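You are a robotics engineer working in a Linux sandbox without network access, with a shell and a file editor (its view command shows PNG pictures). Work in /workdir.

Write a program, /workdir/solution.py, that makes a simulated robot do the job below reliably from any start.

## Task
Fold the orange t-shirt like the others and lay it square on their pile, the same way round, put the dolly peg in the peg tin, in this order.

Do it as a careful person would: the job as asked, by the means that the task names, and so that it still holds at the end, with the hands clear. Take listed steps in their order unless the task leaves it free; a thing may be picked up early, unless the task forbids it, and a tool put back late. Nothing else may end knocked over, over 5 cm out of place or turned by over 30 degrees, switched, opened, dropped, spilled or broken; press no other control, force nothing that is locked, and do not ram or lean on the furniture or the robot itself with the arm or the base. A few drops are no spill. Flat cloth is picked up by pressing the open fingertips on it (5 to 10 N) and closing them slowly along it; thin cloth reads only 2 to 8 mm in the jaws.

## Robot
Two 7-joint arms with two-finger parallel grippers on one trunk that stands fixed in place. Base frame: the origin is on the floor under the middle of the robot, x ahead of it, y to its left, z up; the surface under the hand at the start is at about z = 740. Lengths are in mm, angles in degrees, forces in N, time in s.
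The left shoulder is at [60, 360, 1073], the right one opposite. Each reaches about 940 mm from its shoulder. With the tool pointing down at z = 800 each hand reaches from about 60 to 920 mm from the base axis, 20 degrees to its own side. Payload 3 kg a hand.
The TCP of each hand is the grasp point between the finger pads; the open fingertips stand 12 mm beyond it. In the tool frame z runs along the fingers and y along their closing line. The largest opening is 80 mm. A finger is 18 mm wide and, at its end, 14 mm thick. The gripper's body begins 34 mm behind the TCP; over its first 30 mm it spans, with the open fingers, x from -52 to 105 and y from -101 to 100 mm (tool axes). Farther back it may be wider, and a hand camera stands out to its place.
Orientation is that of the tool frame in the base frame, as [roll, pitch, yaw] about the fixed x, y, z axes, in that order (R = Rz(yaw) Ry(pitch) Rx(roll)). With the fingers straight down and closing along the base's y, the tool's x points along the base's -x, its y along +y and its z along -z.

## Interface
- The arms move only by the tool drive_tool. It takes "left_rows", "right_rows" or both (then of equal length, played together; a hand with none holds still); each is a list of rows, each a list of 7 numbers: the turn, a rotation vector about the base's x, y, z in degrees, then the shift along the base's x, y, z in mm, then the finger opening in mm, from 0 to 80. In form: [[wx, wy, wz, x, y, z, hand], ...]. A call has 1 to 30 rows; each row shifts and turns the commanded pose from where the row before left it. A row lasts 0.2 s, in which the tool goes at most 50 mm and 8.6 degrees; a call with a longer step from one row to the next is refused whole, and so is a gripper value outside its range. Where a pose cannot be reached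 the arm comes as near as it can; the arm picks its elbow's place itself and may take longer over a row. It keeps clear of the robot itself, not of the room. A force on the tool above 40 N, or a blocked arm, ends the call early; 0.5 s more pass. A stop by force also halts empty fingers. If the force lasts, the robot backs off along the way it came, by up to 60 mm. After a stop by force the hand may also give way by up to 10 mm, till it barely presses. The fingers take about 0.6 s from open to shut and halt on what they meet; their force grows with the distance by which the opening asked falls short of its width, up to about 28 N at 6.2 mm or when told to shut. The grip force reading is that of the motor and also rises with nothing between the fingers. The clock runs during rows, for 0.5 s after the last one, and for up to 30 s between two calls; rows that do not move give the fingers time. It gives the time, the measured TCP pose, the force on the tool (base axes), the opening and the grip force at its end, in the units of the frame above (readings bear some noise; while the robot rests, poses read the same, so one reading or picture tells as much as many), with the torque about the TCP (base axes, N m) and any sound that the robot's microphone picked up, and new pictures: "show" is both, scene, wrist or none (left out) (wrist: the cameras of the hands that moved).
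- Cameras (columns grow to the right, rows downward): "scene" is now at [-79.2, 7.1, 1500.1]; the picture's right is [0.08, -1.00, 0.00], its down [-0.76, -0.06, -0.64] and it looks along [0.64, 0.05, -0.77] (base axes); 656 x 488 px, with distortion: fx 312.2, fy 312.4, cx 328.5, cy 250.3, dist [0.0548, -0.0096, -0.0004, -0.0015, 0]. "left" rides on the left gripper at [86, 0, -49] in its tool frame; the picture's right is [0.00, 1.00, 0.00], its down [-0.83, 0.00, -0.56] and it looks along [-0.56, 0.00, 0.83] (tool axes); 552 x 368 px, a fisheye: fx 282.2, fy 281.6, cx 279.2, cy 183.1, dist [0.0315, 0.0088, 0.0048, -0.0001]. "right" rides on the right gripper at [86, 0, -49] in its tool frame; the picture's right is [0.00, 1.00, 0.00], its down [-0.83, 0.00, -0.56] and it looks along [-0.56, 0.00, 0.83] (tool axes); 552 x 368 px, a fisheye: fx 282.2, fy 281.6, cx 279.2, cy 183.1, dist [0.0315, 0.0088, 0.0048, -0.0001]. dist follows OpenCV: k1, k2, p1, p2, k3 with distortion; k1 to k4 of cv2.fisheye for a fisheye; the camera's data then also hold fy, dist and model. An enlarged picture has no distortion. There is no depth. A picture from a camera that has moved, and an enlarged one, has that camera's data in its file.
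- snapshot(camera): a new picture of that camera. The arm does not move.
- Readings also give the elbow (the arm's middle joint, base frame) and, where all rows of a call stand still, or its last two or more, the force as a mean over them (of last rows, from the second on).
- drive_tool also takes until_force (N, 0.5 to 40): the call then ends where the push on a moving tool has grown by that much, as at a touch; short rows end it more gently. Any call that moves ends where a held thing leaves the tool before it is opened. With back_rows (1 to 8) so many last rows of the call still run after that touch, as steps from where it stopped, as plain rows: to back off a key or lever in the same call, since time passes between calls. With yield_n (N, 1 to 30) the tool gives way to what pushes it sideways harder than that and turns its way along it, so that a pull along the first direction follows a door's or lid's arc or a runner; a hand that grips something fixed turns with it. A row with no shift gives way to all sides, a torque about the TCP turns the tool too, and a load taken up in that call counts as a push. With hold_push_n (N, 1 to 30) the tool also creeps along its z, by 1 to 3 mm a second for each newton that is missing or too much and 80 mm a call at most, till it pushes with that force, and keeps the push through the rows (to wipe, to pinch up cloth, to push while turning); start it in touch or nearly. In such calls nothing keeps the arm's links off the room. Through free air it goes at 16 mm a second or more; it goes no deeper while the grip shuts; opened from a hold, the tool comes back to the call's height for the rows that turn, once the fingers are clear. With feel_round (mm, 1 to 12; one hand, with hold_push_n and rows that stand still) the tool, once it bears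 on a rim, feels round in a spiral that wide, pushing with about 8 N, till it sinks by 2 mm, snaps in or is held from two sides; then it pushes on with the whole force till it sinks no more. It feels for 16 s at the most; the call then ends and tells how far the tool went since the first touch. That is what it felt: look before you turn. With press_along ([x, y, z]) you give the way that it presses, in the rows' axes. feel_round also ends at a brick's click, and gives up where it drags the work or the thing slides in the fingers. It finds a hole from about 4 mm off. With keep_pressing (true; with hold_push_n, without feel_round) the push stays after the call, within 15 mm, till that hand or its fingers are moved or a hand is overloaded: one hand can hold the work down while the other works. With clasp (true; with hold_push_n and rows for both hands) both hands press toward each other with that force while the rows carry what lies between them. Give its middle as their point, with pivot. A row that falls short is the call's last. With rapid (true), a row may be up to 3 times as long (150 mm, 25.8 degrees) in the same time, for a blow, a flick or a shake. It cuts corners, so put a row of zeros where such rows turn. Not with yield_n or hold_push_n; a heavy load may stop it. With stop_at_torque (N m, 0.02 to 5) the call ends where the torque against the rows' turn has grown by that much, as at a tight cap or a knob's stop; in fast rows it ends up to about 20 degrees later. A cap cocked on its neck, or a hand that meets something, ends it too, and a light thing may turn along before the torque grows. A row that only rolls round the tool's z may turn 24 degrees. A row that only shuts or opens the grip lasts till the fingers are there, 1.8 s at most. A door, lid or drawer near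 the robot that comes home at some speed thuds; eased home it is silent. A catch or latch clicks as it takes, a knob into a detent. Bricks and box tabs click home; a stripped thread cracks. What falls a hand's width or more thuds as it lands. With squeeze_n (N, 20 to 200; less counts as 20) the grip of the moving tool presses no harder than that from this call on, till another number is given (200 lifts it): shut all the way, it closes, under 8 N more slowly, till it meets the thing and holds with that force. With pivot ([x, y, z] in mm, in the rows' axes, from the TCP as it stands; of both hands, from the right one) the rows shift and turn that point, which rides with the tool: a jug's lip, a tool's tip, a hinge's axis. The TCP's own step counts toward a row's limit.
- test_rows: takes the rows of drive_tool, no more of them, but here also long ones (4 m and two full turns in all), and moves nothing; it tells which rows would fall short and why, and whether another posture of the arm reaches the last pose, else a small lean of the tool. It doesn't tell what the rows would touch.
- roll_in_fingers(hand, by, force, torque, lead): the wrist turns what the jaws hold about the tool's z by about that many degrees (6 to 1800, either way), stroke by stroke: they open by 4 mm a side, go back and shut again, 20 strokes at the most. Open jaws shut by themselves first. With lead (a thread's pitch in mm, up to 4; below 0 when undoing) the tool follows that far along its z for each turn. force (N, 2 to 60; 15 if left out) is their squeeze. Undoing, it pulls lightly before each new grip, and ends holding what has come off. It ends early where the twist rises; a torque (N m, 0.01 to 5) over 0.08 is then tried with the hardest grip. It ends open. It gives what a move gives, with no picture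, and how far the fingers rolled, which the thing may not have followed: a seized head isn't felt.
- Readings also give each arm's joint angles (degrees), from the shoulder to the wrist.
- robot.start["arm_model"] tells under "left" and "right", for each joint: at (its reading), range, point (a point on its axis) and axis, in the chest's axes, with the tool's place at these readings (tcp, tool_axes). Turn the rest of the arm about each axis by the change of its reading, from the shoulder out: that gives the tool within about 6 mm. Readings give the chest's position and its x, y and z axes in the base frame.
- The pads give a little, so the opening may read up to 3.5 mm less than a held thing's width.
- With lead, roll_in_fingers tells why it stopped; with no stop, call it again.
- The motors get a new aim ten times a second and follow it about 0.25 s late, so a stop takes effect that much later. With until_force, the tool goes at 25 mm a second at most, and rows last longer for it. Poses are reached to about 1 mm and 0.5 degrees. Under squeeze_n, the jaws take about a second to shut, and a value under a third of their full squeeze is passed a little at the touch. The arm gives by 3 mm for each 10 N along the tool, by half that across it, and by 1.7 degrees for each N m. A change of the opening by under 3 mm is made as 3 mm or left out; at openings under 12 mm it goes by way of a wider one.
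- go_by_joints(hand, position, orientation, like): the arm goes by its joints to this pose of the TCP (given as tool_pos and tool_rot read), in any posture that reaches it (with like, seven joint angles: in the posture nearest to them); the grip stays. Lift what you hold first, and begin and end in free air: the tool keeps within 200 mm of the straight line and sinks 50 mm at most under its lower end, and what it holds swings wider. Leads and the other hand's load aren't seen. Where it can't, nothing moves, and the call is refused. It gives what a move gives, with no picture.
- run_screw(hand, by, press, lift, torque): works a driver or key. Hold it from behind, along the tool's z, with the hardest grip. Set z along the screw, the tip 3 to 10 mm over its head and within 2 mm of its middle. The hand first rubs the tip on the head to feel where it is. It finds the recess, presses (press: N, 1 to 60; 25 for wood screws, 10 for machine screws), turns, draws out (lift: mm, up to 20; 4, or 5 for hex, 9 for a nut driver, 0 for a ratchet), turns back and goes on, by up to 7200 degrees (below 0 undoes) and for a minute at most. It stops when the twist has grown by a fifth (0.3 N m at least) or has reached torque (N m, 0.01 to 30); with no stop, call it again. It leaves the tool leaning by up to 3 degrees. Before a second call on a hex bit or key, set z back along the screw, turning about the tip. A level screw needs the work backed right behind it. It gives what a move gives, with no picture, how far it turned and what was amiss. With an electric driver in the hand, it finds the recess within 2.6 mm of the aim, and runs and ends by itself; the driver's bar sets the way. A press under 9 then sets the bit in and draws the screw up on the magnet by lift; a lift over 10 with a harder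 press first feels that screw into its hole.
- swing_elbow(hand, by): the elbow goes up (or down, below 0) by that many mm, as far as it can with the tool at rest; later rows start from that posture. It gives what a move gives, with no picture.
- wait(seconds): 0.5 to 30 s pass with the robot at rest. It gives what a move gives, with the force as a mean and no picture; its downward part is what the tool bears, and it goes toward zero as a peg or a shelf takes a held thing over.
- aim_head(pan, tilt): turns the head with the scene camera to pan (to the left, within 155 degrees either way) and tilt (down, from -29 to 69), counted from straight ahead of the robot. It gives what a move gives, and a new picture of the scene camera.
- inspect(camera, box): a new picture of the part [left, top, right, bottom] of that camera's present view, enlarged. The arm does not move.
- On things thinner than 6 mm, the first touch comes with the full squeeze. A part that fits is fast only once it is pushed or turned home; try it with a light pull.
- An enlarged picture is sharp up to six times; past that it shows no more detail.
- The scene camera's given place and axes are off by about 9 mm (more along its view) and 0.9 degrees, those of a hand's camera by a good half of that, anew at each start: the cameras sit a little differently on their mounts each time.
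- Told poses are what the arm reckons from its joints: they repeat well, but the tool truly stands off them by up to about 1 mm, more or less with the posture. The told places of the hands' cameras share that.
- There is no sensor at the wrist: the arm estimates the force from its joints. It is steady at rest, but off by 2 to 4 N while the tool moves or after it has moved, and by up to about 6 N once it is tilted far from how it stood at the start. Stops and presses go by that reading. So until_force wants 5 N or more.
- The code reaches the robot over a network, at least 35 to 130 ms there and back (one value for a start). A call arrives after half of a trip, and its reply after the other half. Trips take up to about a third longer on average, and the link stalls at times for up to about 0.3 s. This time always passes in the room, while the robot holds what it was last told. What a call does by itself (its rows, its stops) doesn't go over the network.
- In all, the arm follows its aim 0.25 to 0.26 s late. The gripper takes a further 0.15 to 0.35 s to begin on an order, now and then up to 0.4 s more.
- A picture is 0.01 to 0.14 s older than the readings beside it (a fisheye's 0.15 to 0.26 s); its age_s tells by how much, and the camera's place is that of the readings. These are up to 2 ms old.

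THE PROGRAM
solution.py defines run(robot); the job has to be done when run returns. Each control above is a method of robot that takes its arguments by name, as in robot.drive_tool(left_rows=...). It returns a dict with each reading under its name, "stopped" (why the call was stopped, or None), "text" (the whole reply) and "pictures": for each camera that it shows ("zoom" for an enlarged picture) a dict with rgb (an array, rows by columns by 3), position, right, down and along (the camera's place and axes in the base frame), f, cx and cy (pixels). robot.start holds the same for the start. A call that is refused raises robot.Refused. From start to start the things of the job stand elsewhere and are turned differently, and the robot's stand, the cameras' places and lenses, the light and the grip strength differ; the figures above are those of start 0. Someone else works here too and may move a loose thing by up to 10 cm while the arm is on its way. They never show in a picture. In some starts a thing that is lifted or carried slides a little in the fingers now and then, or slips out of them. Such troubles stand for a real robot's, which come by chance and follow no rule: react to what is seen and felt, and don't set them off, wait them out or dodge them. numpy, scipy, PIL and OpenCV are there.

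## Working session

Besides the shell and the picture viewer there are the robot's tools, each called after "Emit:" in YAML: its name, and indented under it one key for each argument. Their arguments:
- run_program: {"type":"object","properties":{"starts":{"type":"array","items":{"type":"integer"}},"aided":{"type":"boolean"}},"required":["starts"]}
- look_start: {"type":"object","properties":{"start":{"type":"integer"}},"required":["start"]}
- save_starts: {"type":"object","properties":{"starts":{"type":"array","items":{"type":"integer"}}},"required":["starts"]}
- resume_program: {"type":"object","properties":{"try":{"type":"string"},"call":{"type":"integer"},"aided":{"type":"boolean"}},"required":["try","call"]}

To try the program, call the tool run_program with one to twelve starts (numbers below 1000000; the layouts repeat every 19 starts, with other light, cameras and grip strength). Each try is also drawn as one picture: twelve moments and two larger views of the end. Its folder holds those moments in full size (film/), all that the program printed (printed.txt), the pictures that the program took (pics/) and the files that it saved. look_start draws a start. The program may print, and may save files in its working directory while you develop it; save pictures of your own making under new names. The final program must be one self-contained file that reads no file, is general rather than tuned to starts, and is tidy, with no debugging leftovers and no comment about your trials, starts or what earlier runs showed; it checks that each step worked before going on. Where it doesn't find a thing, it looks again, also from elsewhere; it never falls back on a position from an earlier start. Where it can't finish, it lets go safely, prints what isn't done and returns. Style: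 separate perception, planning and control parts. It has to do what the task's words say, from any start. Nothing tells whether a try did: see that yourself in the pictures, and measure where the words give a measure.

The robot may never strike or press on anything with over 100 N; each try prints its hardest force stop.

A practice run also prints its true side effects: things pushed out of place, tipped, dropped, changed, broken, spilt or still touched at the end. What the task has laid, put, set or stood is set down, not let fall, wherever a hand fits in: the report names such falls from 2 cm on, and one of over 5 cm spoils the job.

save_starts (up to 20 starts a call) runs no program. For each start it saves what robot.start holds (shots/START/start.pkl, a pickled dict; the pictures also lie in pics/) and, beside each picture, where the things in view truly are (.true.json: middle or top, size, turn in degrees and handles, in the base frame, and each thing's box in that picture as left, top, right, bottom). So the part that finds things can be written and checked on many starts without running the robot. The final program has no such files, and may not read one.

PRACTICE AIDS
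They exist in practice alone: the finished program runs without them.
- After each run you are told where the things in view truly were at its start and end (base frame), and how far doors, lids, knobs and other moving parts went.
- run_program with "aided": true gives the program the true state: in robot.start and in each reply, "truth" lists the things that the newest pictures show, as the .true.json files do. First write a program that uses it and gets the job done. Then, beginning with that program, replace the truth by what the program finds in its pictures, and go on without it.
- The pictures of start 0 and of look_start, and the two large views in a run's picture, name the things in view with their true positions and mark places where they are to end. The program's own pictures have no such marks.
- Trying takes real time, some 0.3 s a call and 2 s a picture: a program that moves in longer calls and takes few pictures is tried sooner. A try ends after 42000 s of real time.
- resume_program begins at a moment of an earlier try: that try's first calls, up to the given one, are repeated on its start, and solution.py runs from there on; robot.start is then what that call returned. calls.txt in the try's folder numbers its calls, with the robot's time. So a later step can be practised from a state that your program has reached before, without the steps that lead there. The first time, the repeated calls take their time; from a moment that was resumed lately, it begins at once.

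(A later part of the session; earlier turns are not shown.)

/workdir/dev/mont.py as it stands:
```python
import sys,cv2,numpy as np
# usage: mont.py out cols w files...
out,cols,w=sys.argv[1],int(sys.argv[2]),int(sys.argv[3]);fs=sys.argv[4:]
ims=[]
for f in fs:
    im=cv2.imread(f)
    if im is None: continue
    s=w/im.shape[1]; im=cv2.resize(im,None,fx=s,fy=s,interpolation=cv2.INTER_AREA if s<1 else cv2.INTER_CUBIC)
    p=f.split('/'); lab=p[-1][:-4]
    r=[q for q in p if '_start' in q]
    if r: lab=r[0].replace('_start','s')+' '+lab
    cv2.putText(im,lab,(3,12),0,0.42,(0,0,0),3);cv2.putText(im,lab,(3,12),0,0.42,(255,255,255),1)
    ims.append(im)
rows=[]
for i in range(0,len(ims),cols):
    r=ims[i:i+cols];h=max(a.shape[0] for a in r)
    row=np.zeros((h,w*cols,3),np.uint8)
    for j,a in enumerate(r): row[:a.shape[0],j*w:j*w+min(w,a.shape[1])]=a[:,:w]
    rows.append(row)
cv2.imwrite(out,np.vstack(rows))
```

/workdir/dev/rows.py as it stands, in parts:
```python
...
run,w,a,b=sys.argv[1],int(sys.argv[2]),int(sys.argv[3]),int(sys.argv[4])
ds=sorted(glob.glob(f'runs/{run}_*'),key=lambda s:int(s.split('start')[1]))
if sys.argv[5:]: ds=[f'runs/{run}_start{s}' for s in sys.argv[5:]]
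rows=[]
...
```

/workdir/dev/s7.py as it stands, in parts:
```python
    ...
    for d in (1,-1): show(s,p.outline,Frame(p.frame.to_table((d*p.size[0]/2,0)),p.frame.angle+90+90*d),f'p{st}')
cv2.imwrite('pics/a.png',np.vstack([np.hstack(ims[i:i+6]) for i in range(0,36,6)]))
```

Emit:
run_program:
  starts: [0,1,3,9,10,13,16]
  aided: true

```text
start 0: the program ran to its end; ended at 151 s after 44 calls; force stops 0; side effects: none; picture: runs/026_start0/film.png
truly, at the start (base frame, mm): orange t-shirt middle [475.0, 360.0, 770.0], its own corners (two of the hem, then the upper outer ends) [[449.0, 379.0, 746.0], [436.0, 357.0, 746.0], [477.0, 269.0, 745.0], [394.0, 445.0, 745.0]], the middle of its top edge [497.0, 403.0, 745.0], 25% lying open; dolly peg middle [739.0, 318.0, 748.0], turned -33.0 degrees; peg tin top [719.0, -389.0, 744.0], turned -93.0 degrees; shallow laundry basket middle [461.0, 349.0, 765.0], turned -97.0 degrees; yellow two-by-two brick middle [366.0, 569.0, 752.0], turned 94.0 degrees; blue two-by-two brick middle [483.0, 601.0, 752.0], turned 87.0 degrees; blue two-by-four brick middle [364.0, 646.0, 752.0], turned -91.0 degrees; clear blue two-by-two brick middle [486.0, 664.0, 752.0], turned -94.0 degrees; yellow two-by-two brick middle [426.0, 721.0, 752.0], turned -92.0 degrees; yellow two-by-two brick middle [364.0, 720.0, 752.0], turned 86.0 degrees; black two-by-two brick middle [482.0, 723.0, 752.0], turned 94.0 degrees; red two-by-four brick middle [546.0, 704.0, 752.0], turned 91.0 degrees
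truly, at the end (base frame, mm): orange t-shirt middle [543.0, -37.0, 745.0], its own corners (two of the hem, then the upper outer ends) [[751.0, 129.0, 763.0], [773.0, -174.0, 750.0], [459.0, -187.0, 741.0], [447.0, 124.0, 741.0]], the middle of its top edge [345.0, -47.0, 742.0], 92% lying open; dolly peg middle [739.0, 318.0, 748.0], turned -33.0 degrees; peg tin top [719.0, -389.0, 744.0], turned -93.0 degrees; blue two-by-four brick middle [364.0, 646.0, 752.0], turned -91.0 degrees; yellow two-by-two brick middle [366.0, 569.0, 752.0], turned 94.0 degrees; yellow two-by-two brick middle [364.0, 720.0, 752.0], turned 86.0 degrees; yellow two-by-two brick middle [426.0, 721.0, 752.0], turned -92.0 degrees; blue two-by-two brick middle [483.0, 601.0, 752.0], turned 87.0 degrees; clear blue two-by-two brick middle [486.0, 664.0, 752.0], turned -94.0 degrees; black two-by-two brick middle [482.0, 723.0, 752.0], turned 94.0 degrees; red two-by-four brick middle [546.0, 704.0, 752.0], turned 91.0 degrees; grey base plate middle [451.0, 877.0, 745.0], turned 90.0 degrees; shallow laundry basket middle [461.0, 349.0, 765.0], turned -97.0 degrees
setback the shirt does not come to lie flat

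start 1: the program ran to its end; ended at 151 s after 45 calls; force stops 0; side effects: none; picture: runs/026_start1/film.png
truly, at the start (base frame, mm): orange t-shirt middle [449.0, 224.0, 770.0], its own corners (two of the hem, then the upper outer ends) [[419.0, 236.0, 746.0], [412.0, 211.0, 746.0], [474.0, 137.0, 745.0], [348.0, 285.0, 745.0]], the middle of its top edge [458.0, 272.0, 745.0], 24% lying open; dolly peg middle [697.0, 242.0, 748.0], turned 25.0 degrees; peg tin top [655.0, -455.0, 744.0], turned -111.0 degrees; blue two-by-two brick middle [433.0, 451.0, 752.0], turned 87.0 degrees; shallow laundry basket middle [438.0, 210.0, 765.0], turned -81.0 degrees; clear blue two-by-two brick middle [436.0, 514.0, 752.0], turned -94.0 degrees; red two-by-four brick middle [496.0, 554.0, 752.0], turned 91.0 degrees; yellow two-by-two brick middle [316.0, 419.0, 752.0], turned 94.0 degrees; black two-by-two brick middle [432.0, 573.0, 752.0], turned 94.0 degrees; blue two-by-four brick middle [314.0, 496.0, 752.0], turned -91.0 degrees; yellow two-by-two brick middle [376.0, 571.0, 752.0], turned -92.0 degrees; leaflet middle [724.0, 665.0, 873.0], turned -90.0 degrees
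truly, at the end (base frame, mm): orange t-shirt middle [824.0, -132.0, 771.0], its own corners (two of the hem, then the upper outer ends) [[817.0, 3.0, 743.0], [903.0, -191.0, 745.0], [872.0, -261.0, 760.0], [857.0, 26.0, 755.0]], the middle of its top edge [749.0, -140.0, 742.0], 22% lying open; dolly peg middle [697.0, 242.0, 748.0], turned 25.0 degrees; peg tin top [655.0, -455.0, 744.0], turned -111.0 degrees; yellow two-by-two brick middle [314.0, 570.0, 752.0], turned 86.0 degrees; yellow two-by-two brick middle [376.0, 571.0, 752.0], turned -92.0 degrees; blue two-by-four brick middle [314.0, 496.0, 752.0], turned -91.0 degrees; black two-by-two brick middle [432.0, 573.0, 752.0], turned 94.0 degrees; grey base plate middle [401.0, 727.0, 745.0], turned 90.0 degrees; clear blue two-by-two brick middle [436.0, 514.0, 752.0], turned -94.0 degrees; yellow two-by-two brick middle [316.0, 419.0, 752.0], turned 94.0 degrees; red two-by-four brick middle [496.0, 554.0, 752.0], turned 91.0 degrees; blue two-by-two brick middle [433.0, 451.0, 752.0], turned 87.0 degrees
setback the shirt does not come to lie flat

start 3: the program ran to its end; ended at 151 s after 50 calls; force stops 0; side effects: none; picture: runs/026_start3/film.png
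truly, at the start (base frame, mm): orange t-shirt middle [499.0, 87.0, 770.0], its own corners (two of the hem, then the upper outer ends) [[468.0, 99.0, 746.0], [461.0, 74.0, 746.0], [523.0, 0.0, 745.0], [397.0, 148.0, 745.0]], the middle of its top edge [508.0, 134.0, 745.0], 25% lying open; dolly peg middle [774.0, 2.0, 748.0], turned -132.0 degrees; peg tin top [745.0, -639.0, 744.0], turned -110.0 degrees; shallow laundry basket middle [488.0, 73.0, 765.0], turned -82.0 degrees; blue two-by-two brick middle [483.0, 301.0, 752.0], turned 87.0 degrees; clear blue two-by-two brick middle [486.0, 364.0, 752.0], turned -94.0 degrees; red two-by-four brick middle [545.0, 404.0, 752.0], turned 91.0 degrees; black two-by-two brick middle [482.0, 423.0, 752.0], turned 94.0 degrees; yellow two-by-two brick middle [366.0, 270.0, 752.0], turned 94.0 degrees; leaflet middle [774.0, 515.0, 873.0], turned -90.0 degrees
truly, at the end (base frame, mm): orange t-shirt middle [681.0, -274.0, 746.0], its own corners (two of the hem, then the upper outer ends) [[652.0, -23.0, 767.0], [581.0, -295.0, 754.0], [827.0, -471.0, 756.0], [480.0, -234.0, 746.0]], the middle of its top edge [651.0, -421.0, 742.0], 59% lying open; dolly peg middle [774.0, 2.0, 748.0], turned -132.0 degrees; peg tin top [745.0, -639.0, 744.0], turned -110.0 degrees; leaflet middle [993.0, -477.0, 873.0], turned 90.0 degrees; blue two-by-two brick middle [483.0, 301.0, 752.0], turned 87.0 degrees; peg tin middle [745.0, -639.0, 755.0], turned -110.0 degrees; shallow laundry basket middle [488.0, 73.0, 765.0], turned -82.0 degrees; clear blue two-by-two brick middle [486.0, 364.0, 752.0], turned -94.0 degrees; yellow two-by-two brick middle [366.0, 270.0, 752.0], turned 94.0 degrees; red two-by-four brick middle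 [545.0, 404.0, 752.0], turned 91.0 degrees; blue two-by-four brick middle [364.0, 346.0, 752.0], turned -91.0 degrees; black two-by-two brick middle [482.0, 423.0, 752.0], turned 94.0 degrees; yellow two-by-two brick middle [426.0, 421.0, 752.0], turned -92.0 degrees; yellow two-by-two brick middle [364.0, 421.0, 752.0], turned 86.0 degrees; vane rack middle [1207.0, -570.0, 753.0], turned 90.0 degrees; leaflet middle [774.0, 515.0, 873.0], turned -90.0 degrees
setback what was held has slipped out of the fingers

start 9: the program ran to its end; ended at 164 s after 51 calls; force stops 0; side effects: none; picture: runs/026_start9/film.png
truly, at the start (base frame, mm): orange t-shirt middle [500.0, 490.0, 770.0], its own corners (two of the hem, then the upper outer ends) [[467.0, 490.0, 746.0], [469.0, 464.0, 746.0], [553.0, 417.0, 745.0], [383.0, 512.0, 745.0]], the middle of its top edge [492.0, 537.0, 745.0], 25% lying open; dolly peg middle [718.0, 358.0, 748.0], turned 101.0 degrees; peg tin top [659.0, -276.0, 744.0], turned -54.0 degrees; shallow laundry basket middle [494.0, 472.0, 765.0], turned -61.0 degrees; leaflet middle [936.0, -75.0, 873.0], turned 90.0 degrees; peg tin middle [659.0, -276.0, 755.0], turned -54.0 degrees; yellow two-by-two brick middle [316.0, 669.0, 752.0], turned 94.0 degrees; blue two-by-two brick middle [433.0, 701.0, 752.0], turned 87.0 degrees; folded green t-shirt middle [393.0, -287.0, 771.0], turned -91.0 degrees
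truly, at the end (base frame, mm): orange t-shirt middle [467.0, 70.0, 747.0], its own corners (two of the hem, then the upper outer ends) [[722.0, 172.0, 757.0], [607.0, -91.0, 742.0], [401.0, -64.0, 765.0], [423.0, 250.0, 741.0]], the middle of its top edge [287.0, 93.0, 742.0], 80% lying open; dolly peg middle [718.0, 358.0, 748.0], turned 101.0 degrees; peg tin top [659.0, -276.0, 744.0], turned -54.0 degrees; shallow laundry basket middle [494.0, 472.0, 765.0], turned -61.0 degrees; yellow two-by-two brick middle [316.0, 669.0, 752.0], turned 94.0 degrees; blue two-by-two brick middle [433.0, 701.0, 752.0], turned 87.0 degrees
setback the shirt does not come to lie flat

start 10: the program ran to its end; ended at 145 s after 44 calls; force stops 0; side effects: none; picture: runs/026_start10/film.png
truly, at the start (base frame, mm): orange t-shirt middle [567.0, 354.0, 770.0], its own corners (two of the hem, then the upper outer ends) [[537.0, 368.0, 746.0], [529.0, 343.0, 746.0], [588.0, 266.0, 745.0], [469.0, 420.0, 745.0]], the middle of its top edge [578.0, 401.0, 745.0], 25% lying open; dolly peg middle [760.0, 307.0, 748.0], turned 47.0 degrees; peg tin top [864.0, -400.0, 744.0], turned -108.0 degrees; shallow laundry basket middle [555.0, 341.0, 765.0], turned -84.0 degrees; yellow two-by-two brick middle [466.0, 569.0, 752.0], turned 94.0 degrees; folded green t-shirt middle [540.0, -413.0, 771.0], turned -89.0 degrees; folded red t-shirt middle [550.0, -409.0, 750.0], turned -91.0 degrees; blue two-by-two brick middle [583.0, 601.0, 752.0], turned 87.0 degrees; blue two-by-four brick middle [464.0, 646.0, 752.0], turned -91.0 degrees
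truly, at the end (base frame, mm): orange t-shirt middle [618.0, -40.0, 745.0], its own corners (two of the hem, then the upper outer ends) [[830.0, 131.0, 745.0], [840.0, -168.0, 743.0], [541.0, -242.0, 745.0], [508.0, 99.0, 741.0]], the middle of its top edge [437.0, -69.0, 742.0], 86% lying open; dolly peg middle [760.0, 307.0, 748.0], turned 47.0 degrees; peg tin top [864.0, -400.0, 744.0], turned -108.0 degrees; blue two-by-four brick middle [464.0, 646.0, 752.0], turned -91.0 degrees; yellow two-by-two brick middle [466.0, 569.0, 752.0], turned 94.0 degrees; yellow two-by-two brick middle [464.0, 720.0, 752.0], turned 86.0 degrees; yellow two-by-two brick middle [526.0, 721.0, 752.0], turned -92.0 degrees; blue two-by-two brick middle [583.0, 601.0, 752.0], turned 87.0 degrees; clear blue two-by-two brick middle [586.0, 664.0, 752.0], turned -94.0 degrees; black two-by-two brick middle [582.0, 723.0, 752.0], turned 94.0 degrees
setback the shirt does not come to lie flat

start 13: the program ran to its end; ended at 140 s after 41 calls; force stops 0; side effects: none; picture: runs/026_start13/film.png
truly, at the start (base frame, mm): orange t-shirt middle [420.0, 314.0, 770.0], its own corners (two of the hem, then the upper outer ends) [[390.0, 328.0, 746.0], [382.0, 303.0, 746.0], [440.0, 226.0, 745.0], [322.0, 381.0, 745.0]], the middle of its top edge [432.0, 361.0, 745.0], 25% lying open; dolly peg middle [608.0, 197.0, 748.0], turned 19.0 degrees; peg tin top [681.0, -466.0, 744.0], turned -74.0 degrees; shallow laundry basket middle [408.0, 301.0, 765.0], turned -85.0 degrees; blue two-by-two brick middle [433.0, 551.0, 752.0], turned 87.0 degrees; yellow two-by-two brick middle [316.0, 520.0, 752.0], turned 94.0 degrees; clear blue two-by-two brick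 middle [436.0, 614.0, 752.0], turned -94.0 degrees; red two-by-four brick middle [495.0, 654.0, 752.0], turned 91.0 degrees; blue two-by-four brick middle [314.0, 596.0, 752.0], turned -91.0 degrees; black two-by-two brick middle [432.0, 673.0, 752.0], turned 94.0 degrees
truly, at the end (base frame, mm): orange t-shirt middle [479.0, -79.0, 745.0], its own corners (two of the hem, then the upper outer ends) [[709.0, 72.0, 742.0], [697.0, -211.0, 750.0], [386.0, -226.0, 748.0], [396.0, 67.0, 741.0]], the middle of its top edge [286.0, -81.0, 742.0], 89% lying open; dolly peg middle [608.0, 197.0, 748.0], turned 19.0 degrees; peg tin top [681.0, -466.0, 744.0], turned -74.0 degrees; blue two-by-four brick middle [314.0, 596.0, 752.0], turned -91.0 degrees; yellow two-by-two brick middle [314.0, 670.0, 752.0], turned 86.0 degrees; yellow two-by-two brick middle [376.0, 671.0, 752.0], turned -92.0 degrees; yellow two-by-two brick middle [316.0, 520.0, 752.0], turned 94.0 degrees; clear blue two-by-two brick middle [436.0, 614.0, 752.0], turned -94.0 degrees; black two-by-two brick middle [432.0, 673.0, 752.0], turned 94.0 degrees; blue two-by-two brick middle [433.0, 551.0, 752.0], turned 87.0 degrees; red two-by-four brick middle [495.0, 654.0, 752.0], turned 91.0 degrees; grey base plate middle [401.0, 827.0, 745.0], turned 90.0 degrees; shallow laundry basket middle [408.0, 301.0, 765.0], turned -85.0 degrees
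setback stopped in row 9 (right hand): the arm was blocked (forearm on the other arm); the commanded pose is now the measured one

start 16: the program ran to its end; ended at 142 s after 50 calls; force stops 0; side effects: none; picture: runs/026_start16/film.png
truly, at the start (base frame, mm): orange t-shirt middle [451.0, 109.0, 770.0], its own corners (two of the hem, then the upper outer ends) [[434.0, 137.0, 746.0], [413.0, 121.0, 746.0], [419.0, 25.0, 745.0], [406.0, 219.0, 745.0]], the middle of its top edge [487.0, 142.0, 745.0], 25% lying open; dolly peg middle [722.0, 54.0, 748.0], turned -114.0 degrees; peg tin top [653.0, -534.0, 744.0], turned -114.0 degrees; shallow laundry basket middle [434.0, 104.0, 765.0], turned -118.0 degrees; blue two-by-two brick middle [433.0, 351.0, 752.0], turned 87.0 degrees; clear blue two-by-two brick middle [436.0, 414.0, 752.0], turned -94.0 degrees; red two-by-four brick middle [495.0, 454.0, 752.0], turned 91.0 degrees; yellow two-by-two brick middle [316.0, 320.0, 752.0], turned 94.0 degrees
truly, at the end (base frame, mm): orange t-shirt middle [465.0, -267.0, 745.0], its own corners (two of the hem, then the upper outer ends) [[634.0, -46.0, 746.0], [720.0, -346.0, 750.0], [428.0, -484.0, 743.0], [339.0, -140.0, 741.0]], the middle of its top edge [292.0, -320.0, 742.0], 89% lying open; dolly peg middle [722.0, 54.0, 748.0], turned -114.0 degrees; peg tin top [653.0, -534.0, 744.0], turned -114.0 degrees; folded red t-shirt middle [398.0, -659.0, 750.0], turned -92.0 degrees; folded green t-shirt middle [388.0, -662.0, 771.0], turned -90.0 degrees; peg tin middle [653.0, -534.0, 755.0], turned -114.0 degrees; shallow laundry basket middle [434.0, 104.0, 765.0], turned -118.0 degrees
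setback what was held has slipped out of the fingers
```

```bash
cd /workdir && cat > dev/cols.py <<'EOF'
import sys,glob,cv2,numpy as np
# cols.py run width looks(comma; negative from end) [starts]: one column per start
run,w,ks=sys.argv[1],int(sys.argv[2]),[int(k) for k in sys.argv[3].split(',')]
ds=sorted(glob.glob(f'runs/{run}_*'),key=lambda s:int(s.split('start')[1]))
if sys.argv[4:]: ds=[f'runs/{run}_start{s}' for s in sys.argv[4:]]
out=np.zeros((w*len(ks),w*len(ds),3),np.uint8)
for j,d in enumerate(ds):
    fs=sorted(glob.glob(d+'/o*.jpg'))
    for i,k in enumerate(ks):
        if abs(k)>len(fs): continue
        f=fs[k-1 if k>0 else k]
        im=cv2.imread(f); n=len(im)//10; im=cv2.resize(im[n:-n,n:-n],(w,w),interpolation=cv2.INTER_AREA)
        lab=d.split('start')[1]+':'+f[-6:-4]
        cv2.putText(im,lab,(3,12),0,0.42,(0,0,0),3);cv2.putText(im,lab,(3,12),0,0.42,(255,255,255),1)
        out[i*w:i*w+w,j*w:j*w+w]=im
cv2.imwrite('pics/a.png',out)
EOF
python dev/cols.py 026 280 5,6,7; for d in runs/026_*; do grep -hE "pinch.pinch [lr]" $d/log.txt | grep -oE "w[0-9.]+ g[0-9]+" | tr '\n' ';'; echo; done
```

```text
w2.5 g28;w2.7 g28;w8.4 g5;w2.9 g28;w3.2 g20;w3.0 g28;
w3.1 g26;w2.7 g24;w8.5 g4;w6.8 g3;w8.5 g4;w6.8 g4;
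w2.4 g36;w2.2 g30;w2.4 g36;w2.9 g36;w2.4 g30;w2.9 g36;
w2.4 g44;w2.7 g44;w2.6 g29;w2.6 g44;w0.0 g33;w0.0 g33;
w2.6 g26;w2.6 g25;w0.0 g19;w0.0 g18;w0.0 g21;w0.0 g20;w3.7 g7;w3.7 g26;w40.0 g0;
w2.6 g31;w2.7 g24;w2.6 g32;w2.3 g32;w24.1 g0;
w2.4 g24;w2.7 g20;w2.7 g22;w3.2 g25;w3.0 g20;w3.8 g20;
```

View /workdir/pics/a.png

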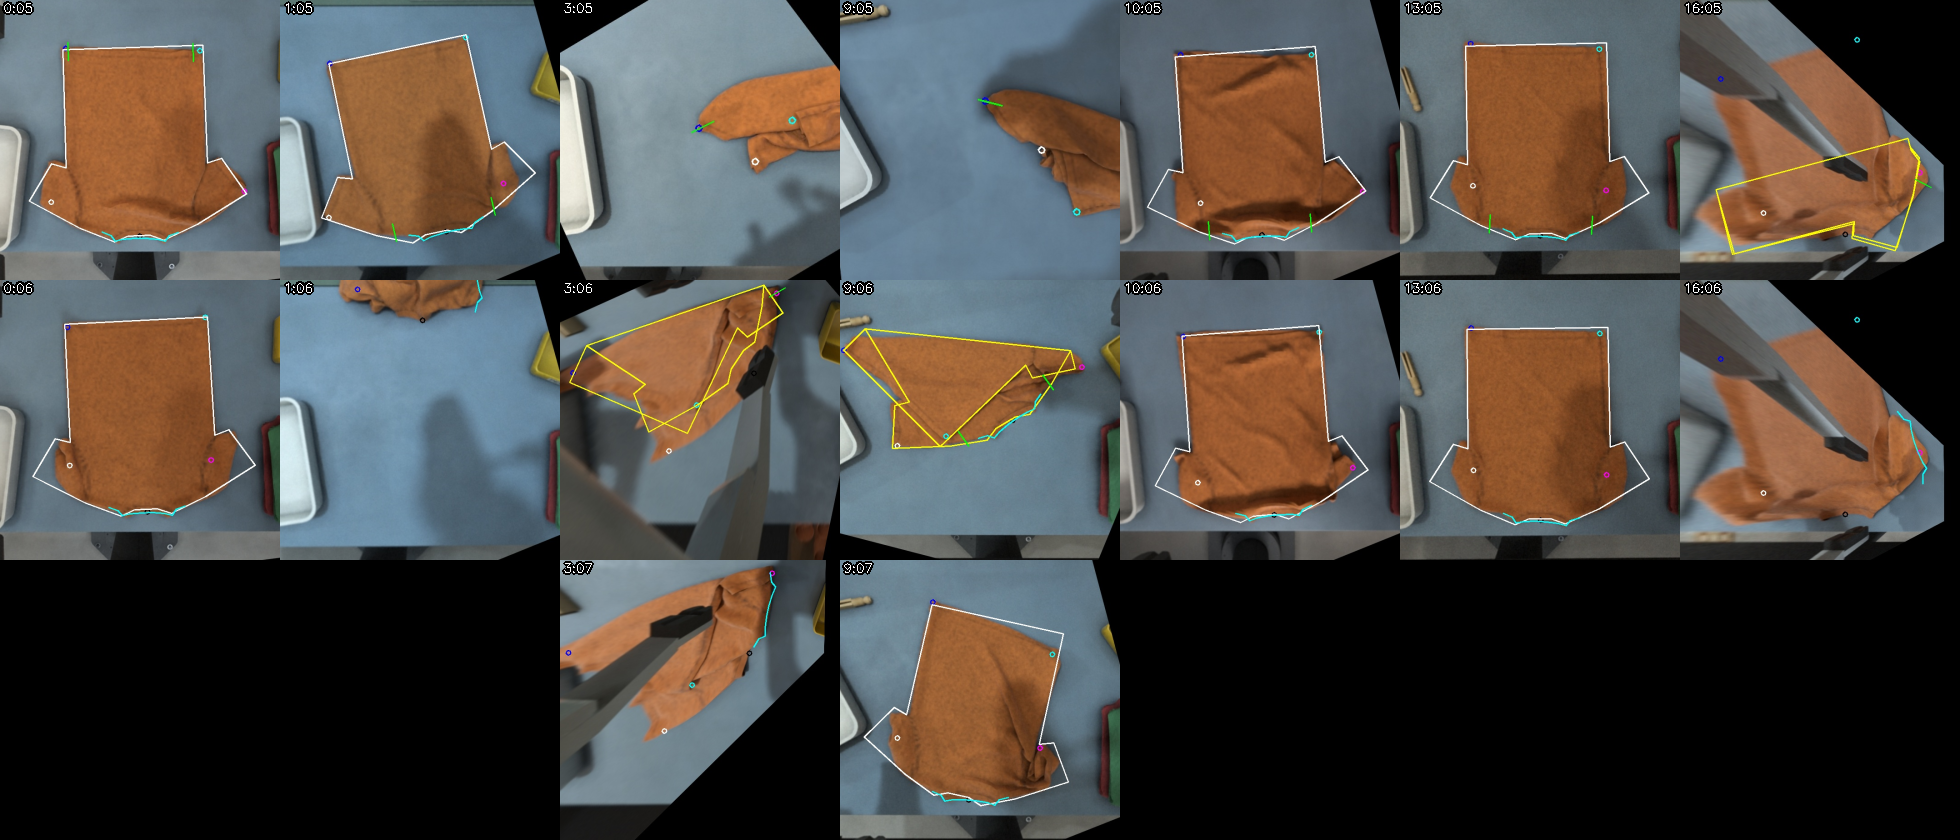

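```bash
cd /workdir && grep -A14 "LOOK 5" runs/026_start1/log.txt | grep "^t=" | cut -c1-330; echo; grep -B3 -A1 SHORT runs/026_start16/log.txt | cut -c1-200 | head -14; echo; grep -A5 "LOOK 4" runs/026_start3/log.txt | cut -c1-200;  grep -B2 -A1 SHORT runs/026_start3/log.txt | cut -c1-200 | head -8; echo; grep -A9 "LOOK 5" runs/026_start13/log.txt | grep -E "^t=|SHORT" | cut -c1-200; echo; grep -A14 "LOOK 4" runs/026_start10/log.txt | cut -c1-200; tail -3 runs/026_start13/calls.txt | cut -c1-300
```

```text
t=132/453 pinch.pinch.travel l[326, -77, 758, -76, -1, 0] f[0, 0, 0] w39.4 g0 r[383, -296, 758, 104, -3, 6] f[-1, 0, 0] w40.1 g0 
t=134/464 take_edges.pinch.pinch l[340, -74, 754, -76, -1, 0] f[-2, 0, 7] w8.5 g4 r[399, -292, 755, 104, -3, 6] f[-3, -2, 8] w6.8 g4 
t=138/486 lay_toward.stretch.carry l[536, -23, 1216, -76, 0, 0] f[-1, -1, -1] w2.7 g17 r[588, -228, 1218, 104, 0, 0] f[-1, 1, -1] w3.7 g26 
t=140/495 lay_toward.stretch.carry l[528, 3, 1218, -76, 0, 0] f[2, -5, -1] w2.7 g17 r[595, -251, 1218, 104, 0, 0] f[-1, 4, -1] w3.7 g26 stopped in row 6 (left hand): the force on the tool changed by as much as was asked; the commanded pose now li
t=143/511 lay_toward.carry l[765, 57, 1173, -76, -16, 6] f[1, -2, -1] w2.7 g18 r[833, -182, 1174, 104, -23, -5] f[-1, 2, -1] w3.7 g26 
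t=145/523 _run_code.lay_toward.release l[741, 52, 1217, -76, -16, 6] f[1, -1, -1] w27.5 g0 r[810, -189, 1242, 104, -23, -5] f[-2, -1, 0] w27.5 g0 

  FIT True [ 791.4  -49.1  231.1    1.     1.   140.8 -116.5] 0.98 0.99 misfit 0.043 area 94832.0 print False
  COLLAR [535, -393] 53 2.9
t=103/345 pinch.pinch.travel l[458, -256, 864, -41, -1, -1] f[0, -1, 0] w39.6 g0 r[640, -423, 855, 113, -1, 0] f[1, 0, -2] w39.9 g0 
  SHORT left [-8, 41, 106, -5, 0, 0] [-96, -54, 142, 77, 33, 60, 0]
  SHORT right [1, 0, 97, 0, 0, 0] [-8, 24, 2, 121, 0, 33, -119]
t=105/346 pinch.pinch.travel l[462, -276, 813, -39, -1, -1] f[0, -1, 0] w39.6 g0 r[640, -425, 790, 113, -1, -1] f[2, 0, -2] w39.9 g0 
  SHORT left [-4, 21, 55, -2, 0, 0] [-97, -64, 142, 69, 38, 60, 2]
  SHORT right [1, -1, 32, 0, 0, 0] [6, 33, -12, 120, 15, 28, -130]
t=107/347 take_edges.pinch.pinch l[471, -262, 804, -39, -1, -1] f[-2, -1, 0] w0.0 g19 r[655, -417, 777, 113, -1, -1] f[1, 0, -2] w0.0 g18 
t=110/348 pinch.pinch.travel l[471, -262, 855, -39, -1, -1] f[0, -1, 0] w40.0 g0 r[652, -419, 854, 118, -1, -1] f[1, -1, 0] w40.0 g0 
  SHORT left [-1, 27, 97, -2, 0, 0] [-96, -59, 139, 72, 38, 62, 1]
  SHORT right [4, 2, 96, -10, 0, 0] [-7, 26, 2, 119, 0, 35, -125]
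t=111/349 pinch.pinch.travel l[472, -274, 814, -38, -1, -1] f[-1, 0, 0] w40.0 g0 r[650, -420, 790, 125, -1, -1] f[0, 0, 1] w40.0 g0 
  SHORT left [0, 15, 56, -1, 0, 0] [-98, -65, 140, 67, 39, 62, 3]

LOOK 4 call 28 [[651, -23, 744], [582, -288, 751], [851, -493, 756], [472, -238, 746]] [641, -437, 742] 0.62 776.0
  LANE [350, -390] 24.0
  FIT False [ 577.3 -156.4  302.8    0.9    0.9    0.  1000. ] 0.91 0.86 misfit 0.443 area 88134.0 print False
  FIT True [ 850.2  -91.8  235.     1.     1.   144.6 -132. ] 0.97 0.98 misfit 0.063 area 88134.0 print False
  COLLAR [632, -445] 61 4.3
t=99/336 pinch.pinch.travel r[859, -476, 759, 116, -7, 17] f[0, 2, -2] w40.0 g0 
t=74/236 take_tip.pinch.pinch l[554, -224, 754, -165, -1, 2] f[0, 2, 8] w2.7 g24 
t=78/263 lay_away.stretch.carry l[307, -197, 1215, -150, 0, 0] f[0, -1, -2] w2.7 g24 r[467, -550, 1219, 88, 0, 0] f[0, 0, -1] w2.6 g32 
  SHORT left [-1, 0, -5, 0, 0, 0] [5, 28, 80, 84, -27, 91, -67]
t=81/283 lay_away.stretch.carry l[281, -136, 1220, -150, 0, 0] f[0, -4, -2] w2.7 g24 r[491, -612, 1220, 89, 0, 0] f[0, 2, -2] w2.6 g32 
--
t=102/348 take_tip.pinch.pinch r[848, -485, 756, 116, -7, 17] f[4, 2, 5] w2.6 g32 
t=107/378 take_far_ends.carry r[502, -125, 1284, 116, 0, 0] f[0, 1, -2] w2.6 g32 
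  SHORT right [-3, -1, -6, 0, 0, 0] [11, -9, 15, 97, 2, 92, -90]

t=132/455 pinch.pinch.travel l[312, 29, 797, -92, -1, 0] f[1, 1, 0] w40.5 g0 r[309, -195, 791, 87, -2, 0] f[-1, 0, 1] w39.4 g0 
  SHORT left [-1, 0, 39, 0, 0, 0] [-37, -72, 104, 145, 92, 66, -93]
  SHORT right [0, 0, 33, 0, 0, 0] [51, 7, -10, 172, 20, 0, -67]
t=135/457 take_edges.pinch.pinch l[328, 32, 786, -92, -1, 0] f[-1, 1, 0] w0.0 g33 r[324, -201, 784, 87, -1, 0] f[-1, 1, -1] w0.0 g33 stopped in row 9 (right hand): the arm was blocked (forearm on the 

LOOK 4 call 28 [[819, 226, 760], [675, 22, 755], [859, -270, 760], [575, 82, 743]] [692, -151, 745] 0.58 783.0
  LANE [430, -60] 6.0
  FIT False [ 689.9  138.7  296.1    0.9    0.9    0.  1000. ] 0.89 0.88 misfit 0.485 area 84358.0 print False
  FIT True [ 973.7  127.5  222.1    0.9    1.   139.3 -124.5] 0.94 1.00 misfit 0.084 area 84358.0 print False
  COLLAR [693, -161] 46 3.9
t=99/352 pinch.pinch.travel l[635, -58, 758, -44, -1, -1] f[2, 1, -2] w40.1 g0 r[792, -222, 758, 136, -1, -1] f[0, 0, -1] w39.8 g0 
t=101/368 take_edges.pinch.pinch l[647, -48, 754, -44, -1, -1] f[-1, -3, 6] w2.4 g36 r[803, -211, 754, 136, -1, -1] f[-2, -2, 8] w2.9 g36 
t=105/394 lay_toward.stretch.carry l[667, 72, 1215, -82, 0, 0] f[1, -2, -2] w2.4 g36 r[689, -138, 1214, 99, 0, 0] f[0, -3, -3] w2.9 g36 
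  SHORT left [-1, 1, -5, 0, 0, 0] [-126, -28, 137, 65, 18, 93, -66]
  SHORT right [-1, 0, -6, 0, 0, 0] [15, 22, 7, 67, -2, 91, -78]
t=107/404 lay_toward.stretch.carry l[665, 96, 1215, -82, 0, 0] f[1, -1, -1] w2.4 g36 r[692, -162, 1216, 98, 0, 0] f[0, 1, 0] w2.9 g36 stopped in row 6 (right hand): the force on the tool changed by as
t=113/449 lay_toward.carry l[462, 64, 766, -82, 0, 0] f[1, -1, -2] w2.4 g36 r[487, -175, 766, 98, 0, 0] f[-1, -1, 0] w2.9 g36 
t=115/458 _run_code.lay_toward.release l[438, 62, 836, -82, 0, 0] f[0, -2, -3] w28.3 g0 r[463, -178, 835, 98, 0, 0] f[-1, 0, -1] w27.8 g0 
t=119/461 look.look.travel l[290, 620, 1040, -82, 0, 0] f[0, 0, -2] w28.3 g0 r[631, 19, 1179, 105, -6, 23] f[-1, -1, 0] w79.9 g0 
LOOK 5 call 36 [[834, 137, 746], [834, -151, 742], [533, -264, 745], [507, 93, 741]] [437, -42, 742] 0.87 772.0
39 134.9 s drive_tool
40 139.4 s drive_tool
41 139.5 s inspect
```

```bash
cd /workdir && python - <<'EOF'
import pickle
st=pickle.load(open('shots/0/start.pkl','rb'))
for h in ('left','right'):
    m=st['arm_model'][h]
    print(h,{k:v for k,v in m.items() if k!='joints'})
    for j in m['joints']: print('  ',j)
EOF
python dev/mont.py pics/a.png 3 640 $(ls runs/026_start13/film/*.png | tail -1) $(ls runs/026_start16/film/*.png | tail -1) runs/026_start10/o04.jpg; ls runs/026_start13/film
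```

```text
left {'at': [-8.04, -32.84, 0.45, 153.84, 0.3, 59.01, -7.82], 'range': [[-164.0, 164.0], [-99.0, 99.0], [-164.0, 164.0], [6.0, 174.0], [-164.0, 164.0], [-33.0, 179.0], [-209.0, 119.0]], 'point': [[60.0, 360.0, 0.0], [60.0, 360.0, 0.0], [-109.7, 336.0, 265.5], [-41.0, 345.1, 310.2], [327.3, 395.2, 183.2], [327.3, 395.2, 183.2], [414.5, 407.1, 76.2]], 'axis': [[0.0, 0.0, -1.0], [-0.1398, 0.9902, 0.0], [0.537, 0.0758, -0.8402], [-0.1333, 0.9911, 0.0043], [-0.8492, -0.1164, 0.515], [-0.1359, 0.9907, -0.0002], [0.0001, 0.0002, 1.0]], 'slides': [False, False, False, False, False, False, False], 'tcp': [414.5, 407.1, -23.8], 'tool_axes': [[-1.0, 0.0001, 0.0001], [0.0001, 1.0, -0.0002], [-0.0001, -0.0002, -1.0]]}
00_0s.png
01_13s.png
02_28s.png
03_42s.png
04_52s.png
05_68s.png
06_75s.png
07_89s.png
08_102s.png
09_116s.png
10_132s.png
11_140s.pngTraceback (most recent call last):
  File "<stdin>", line 6, in <module>
KeyError: 'joints'
```

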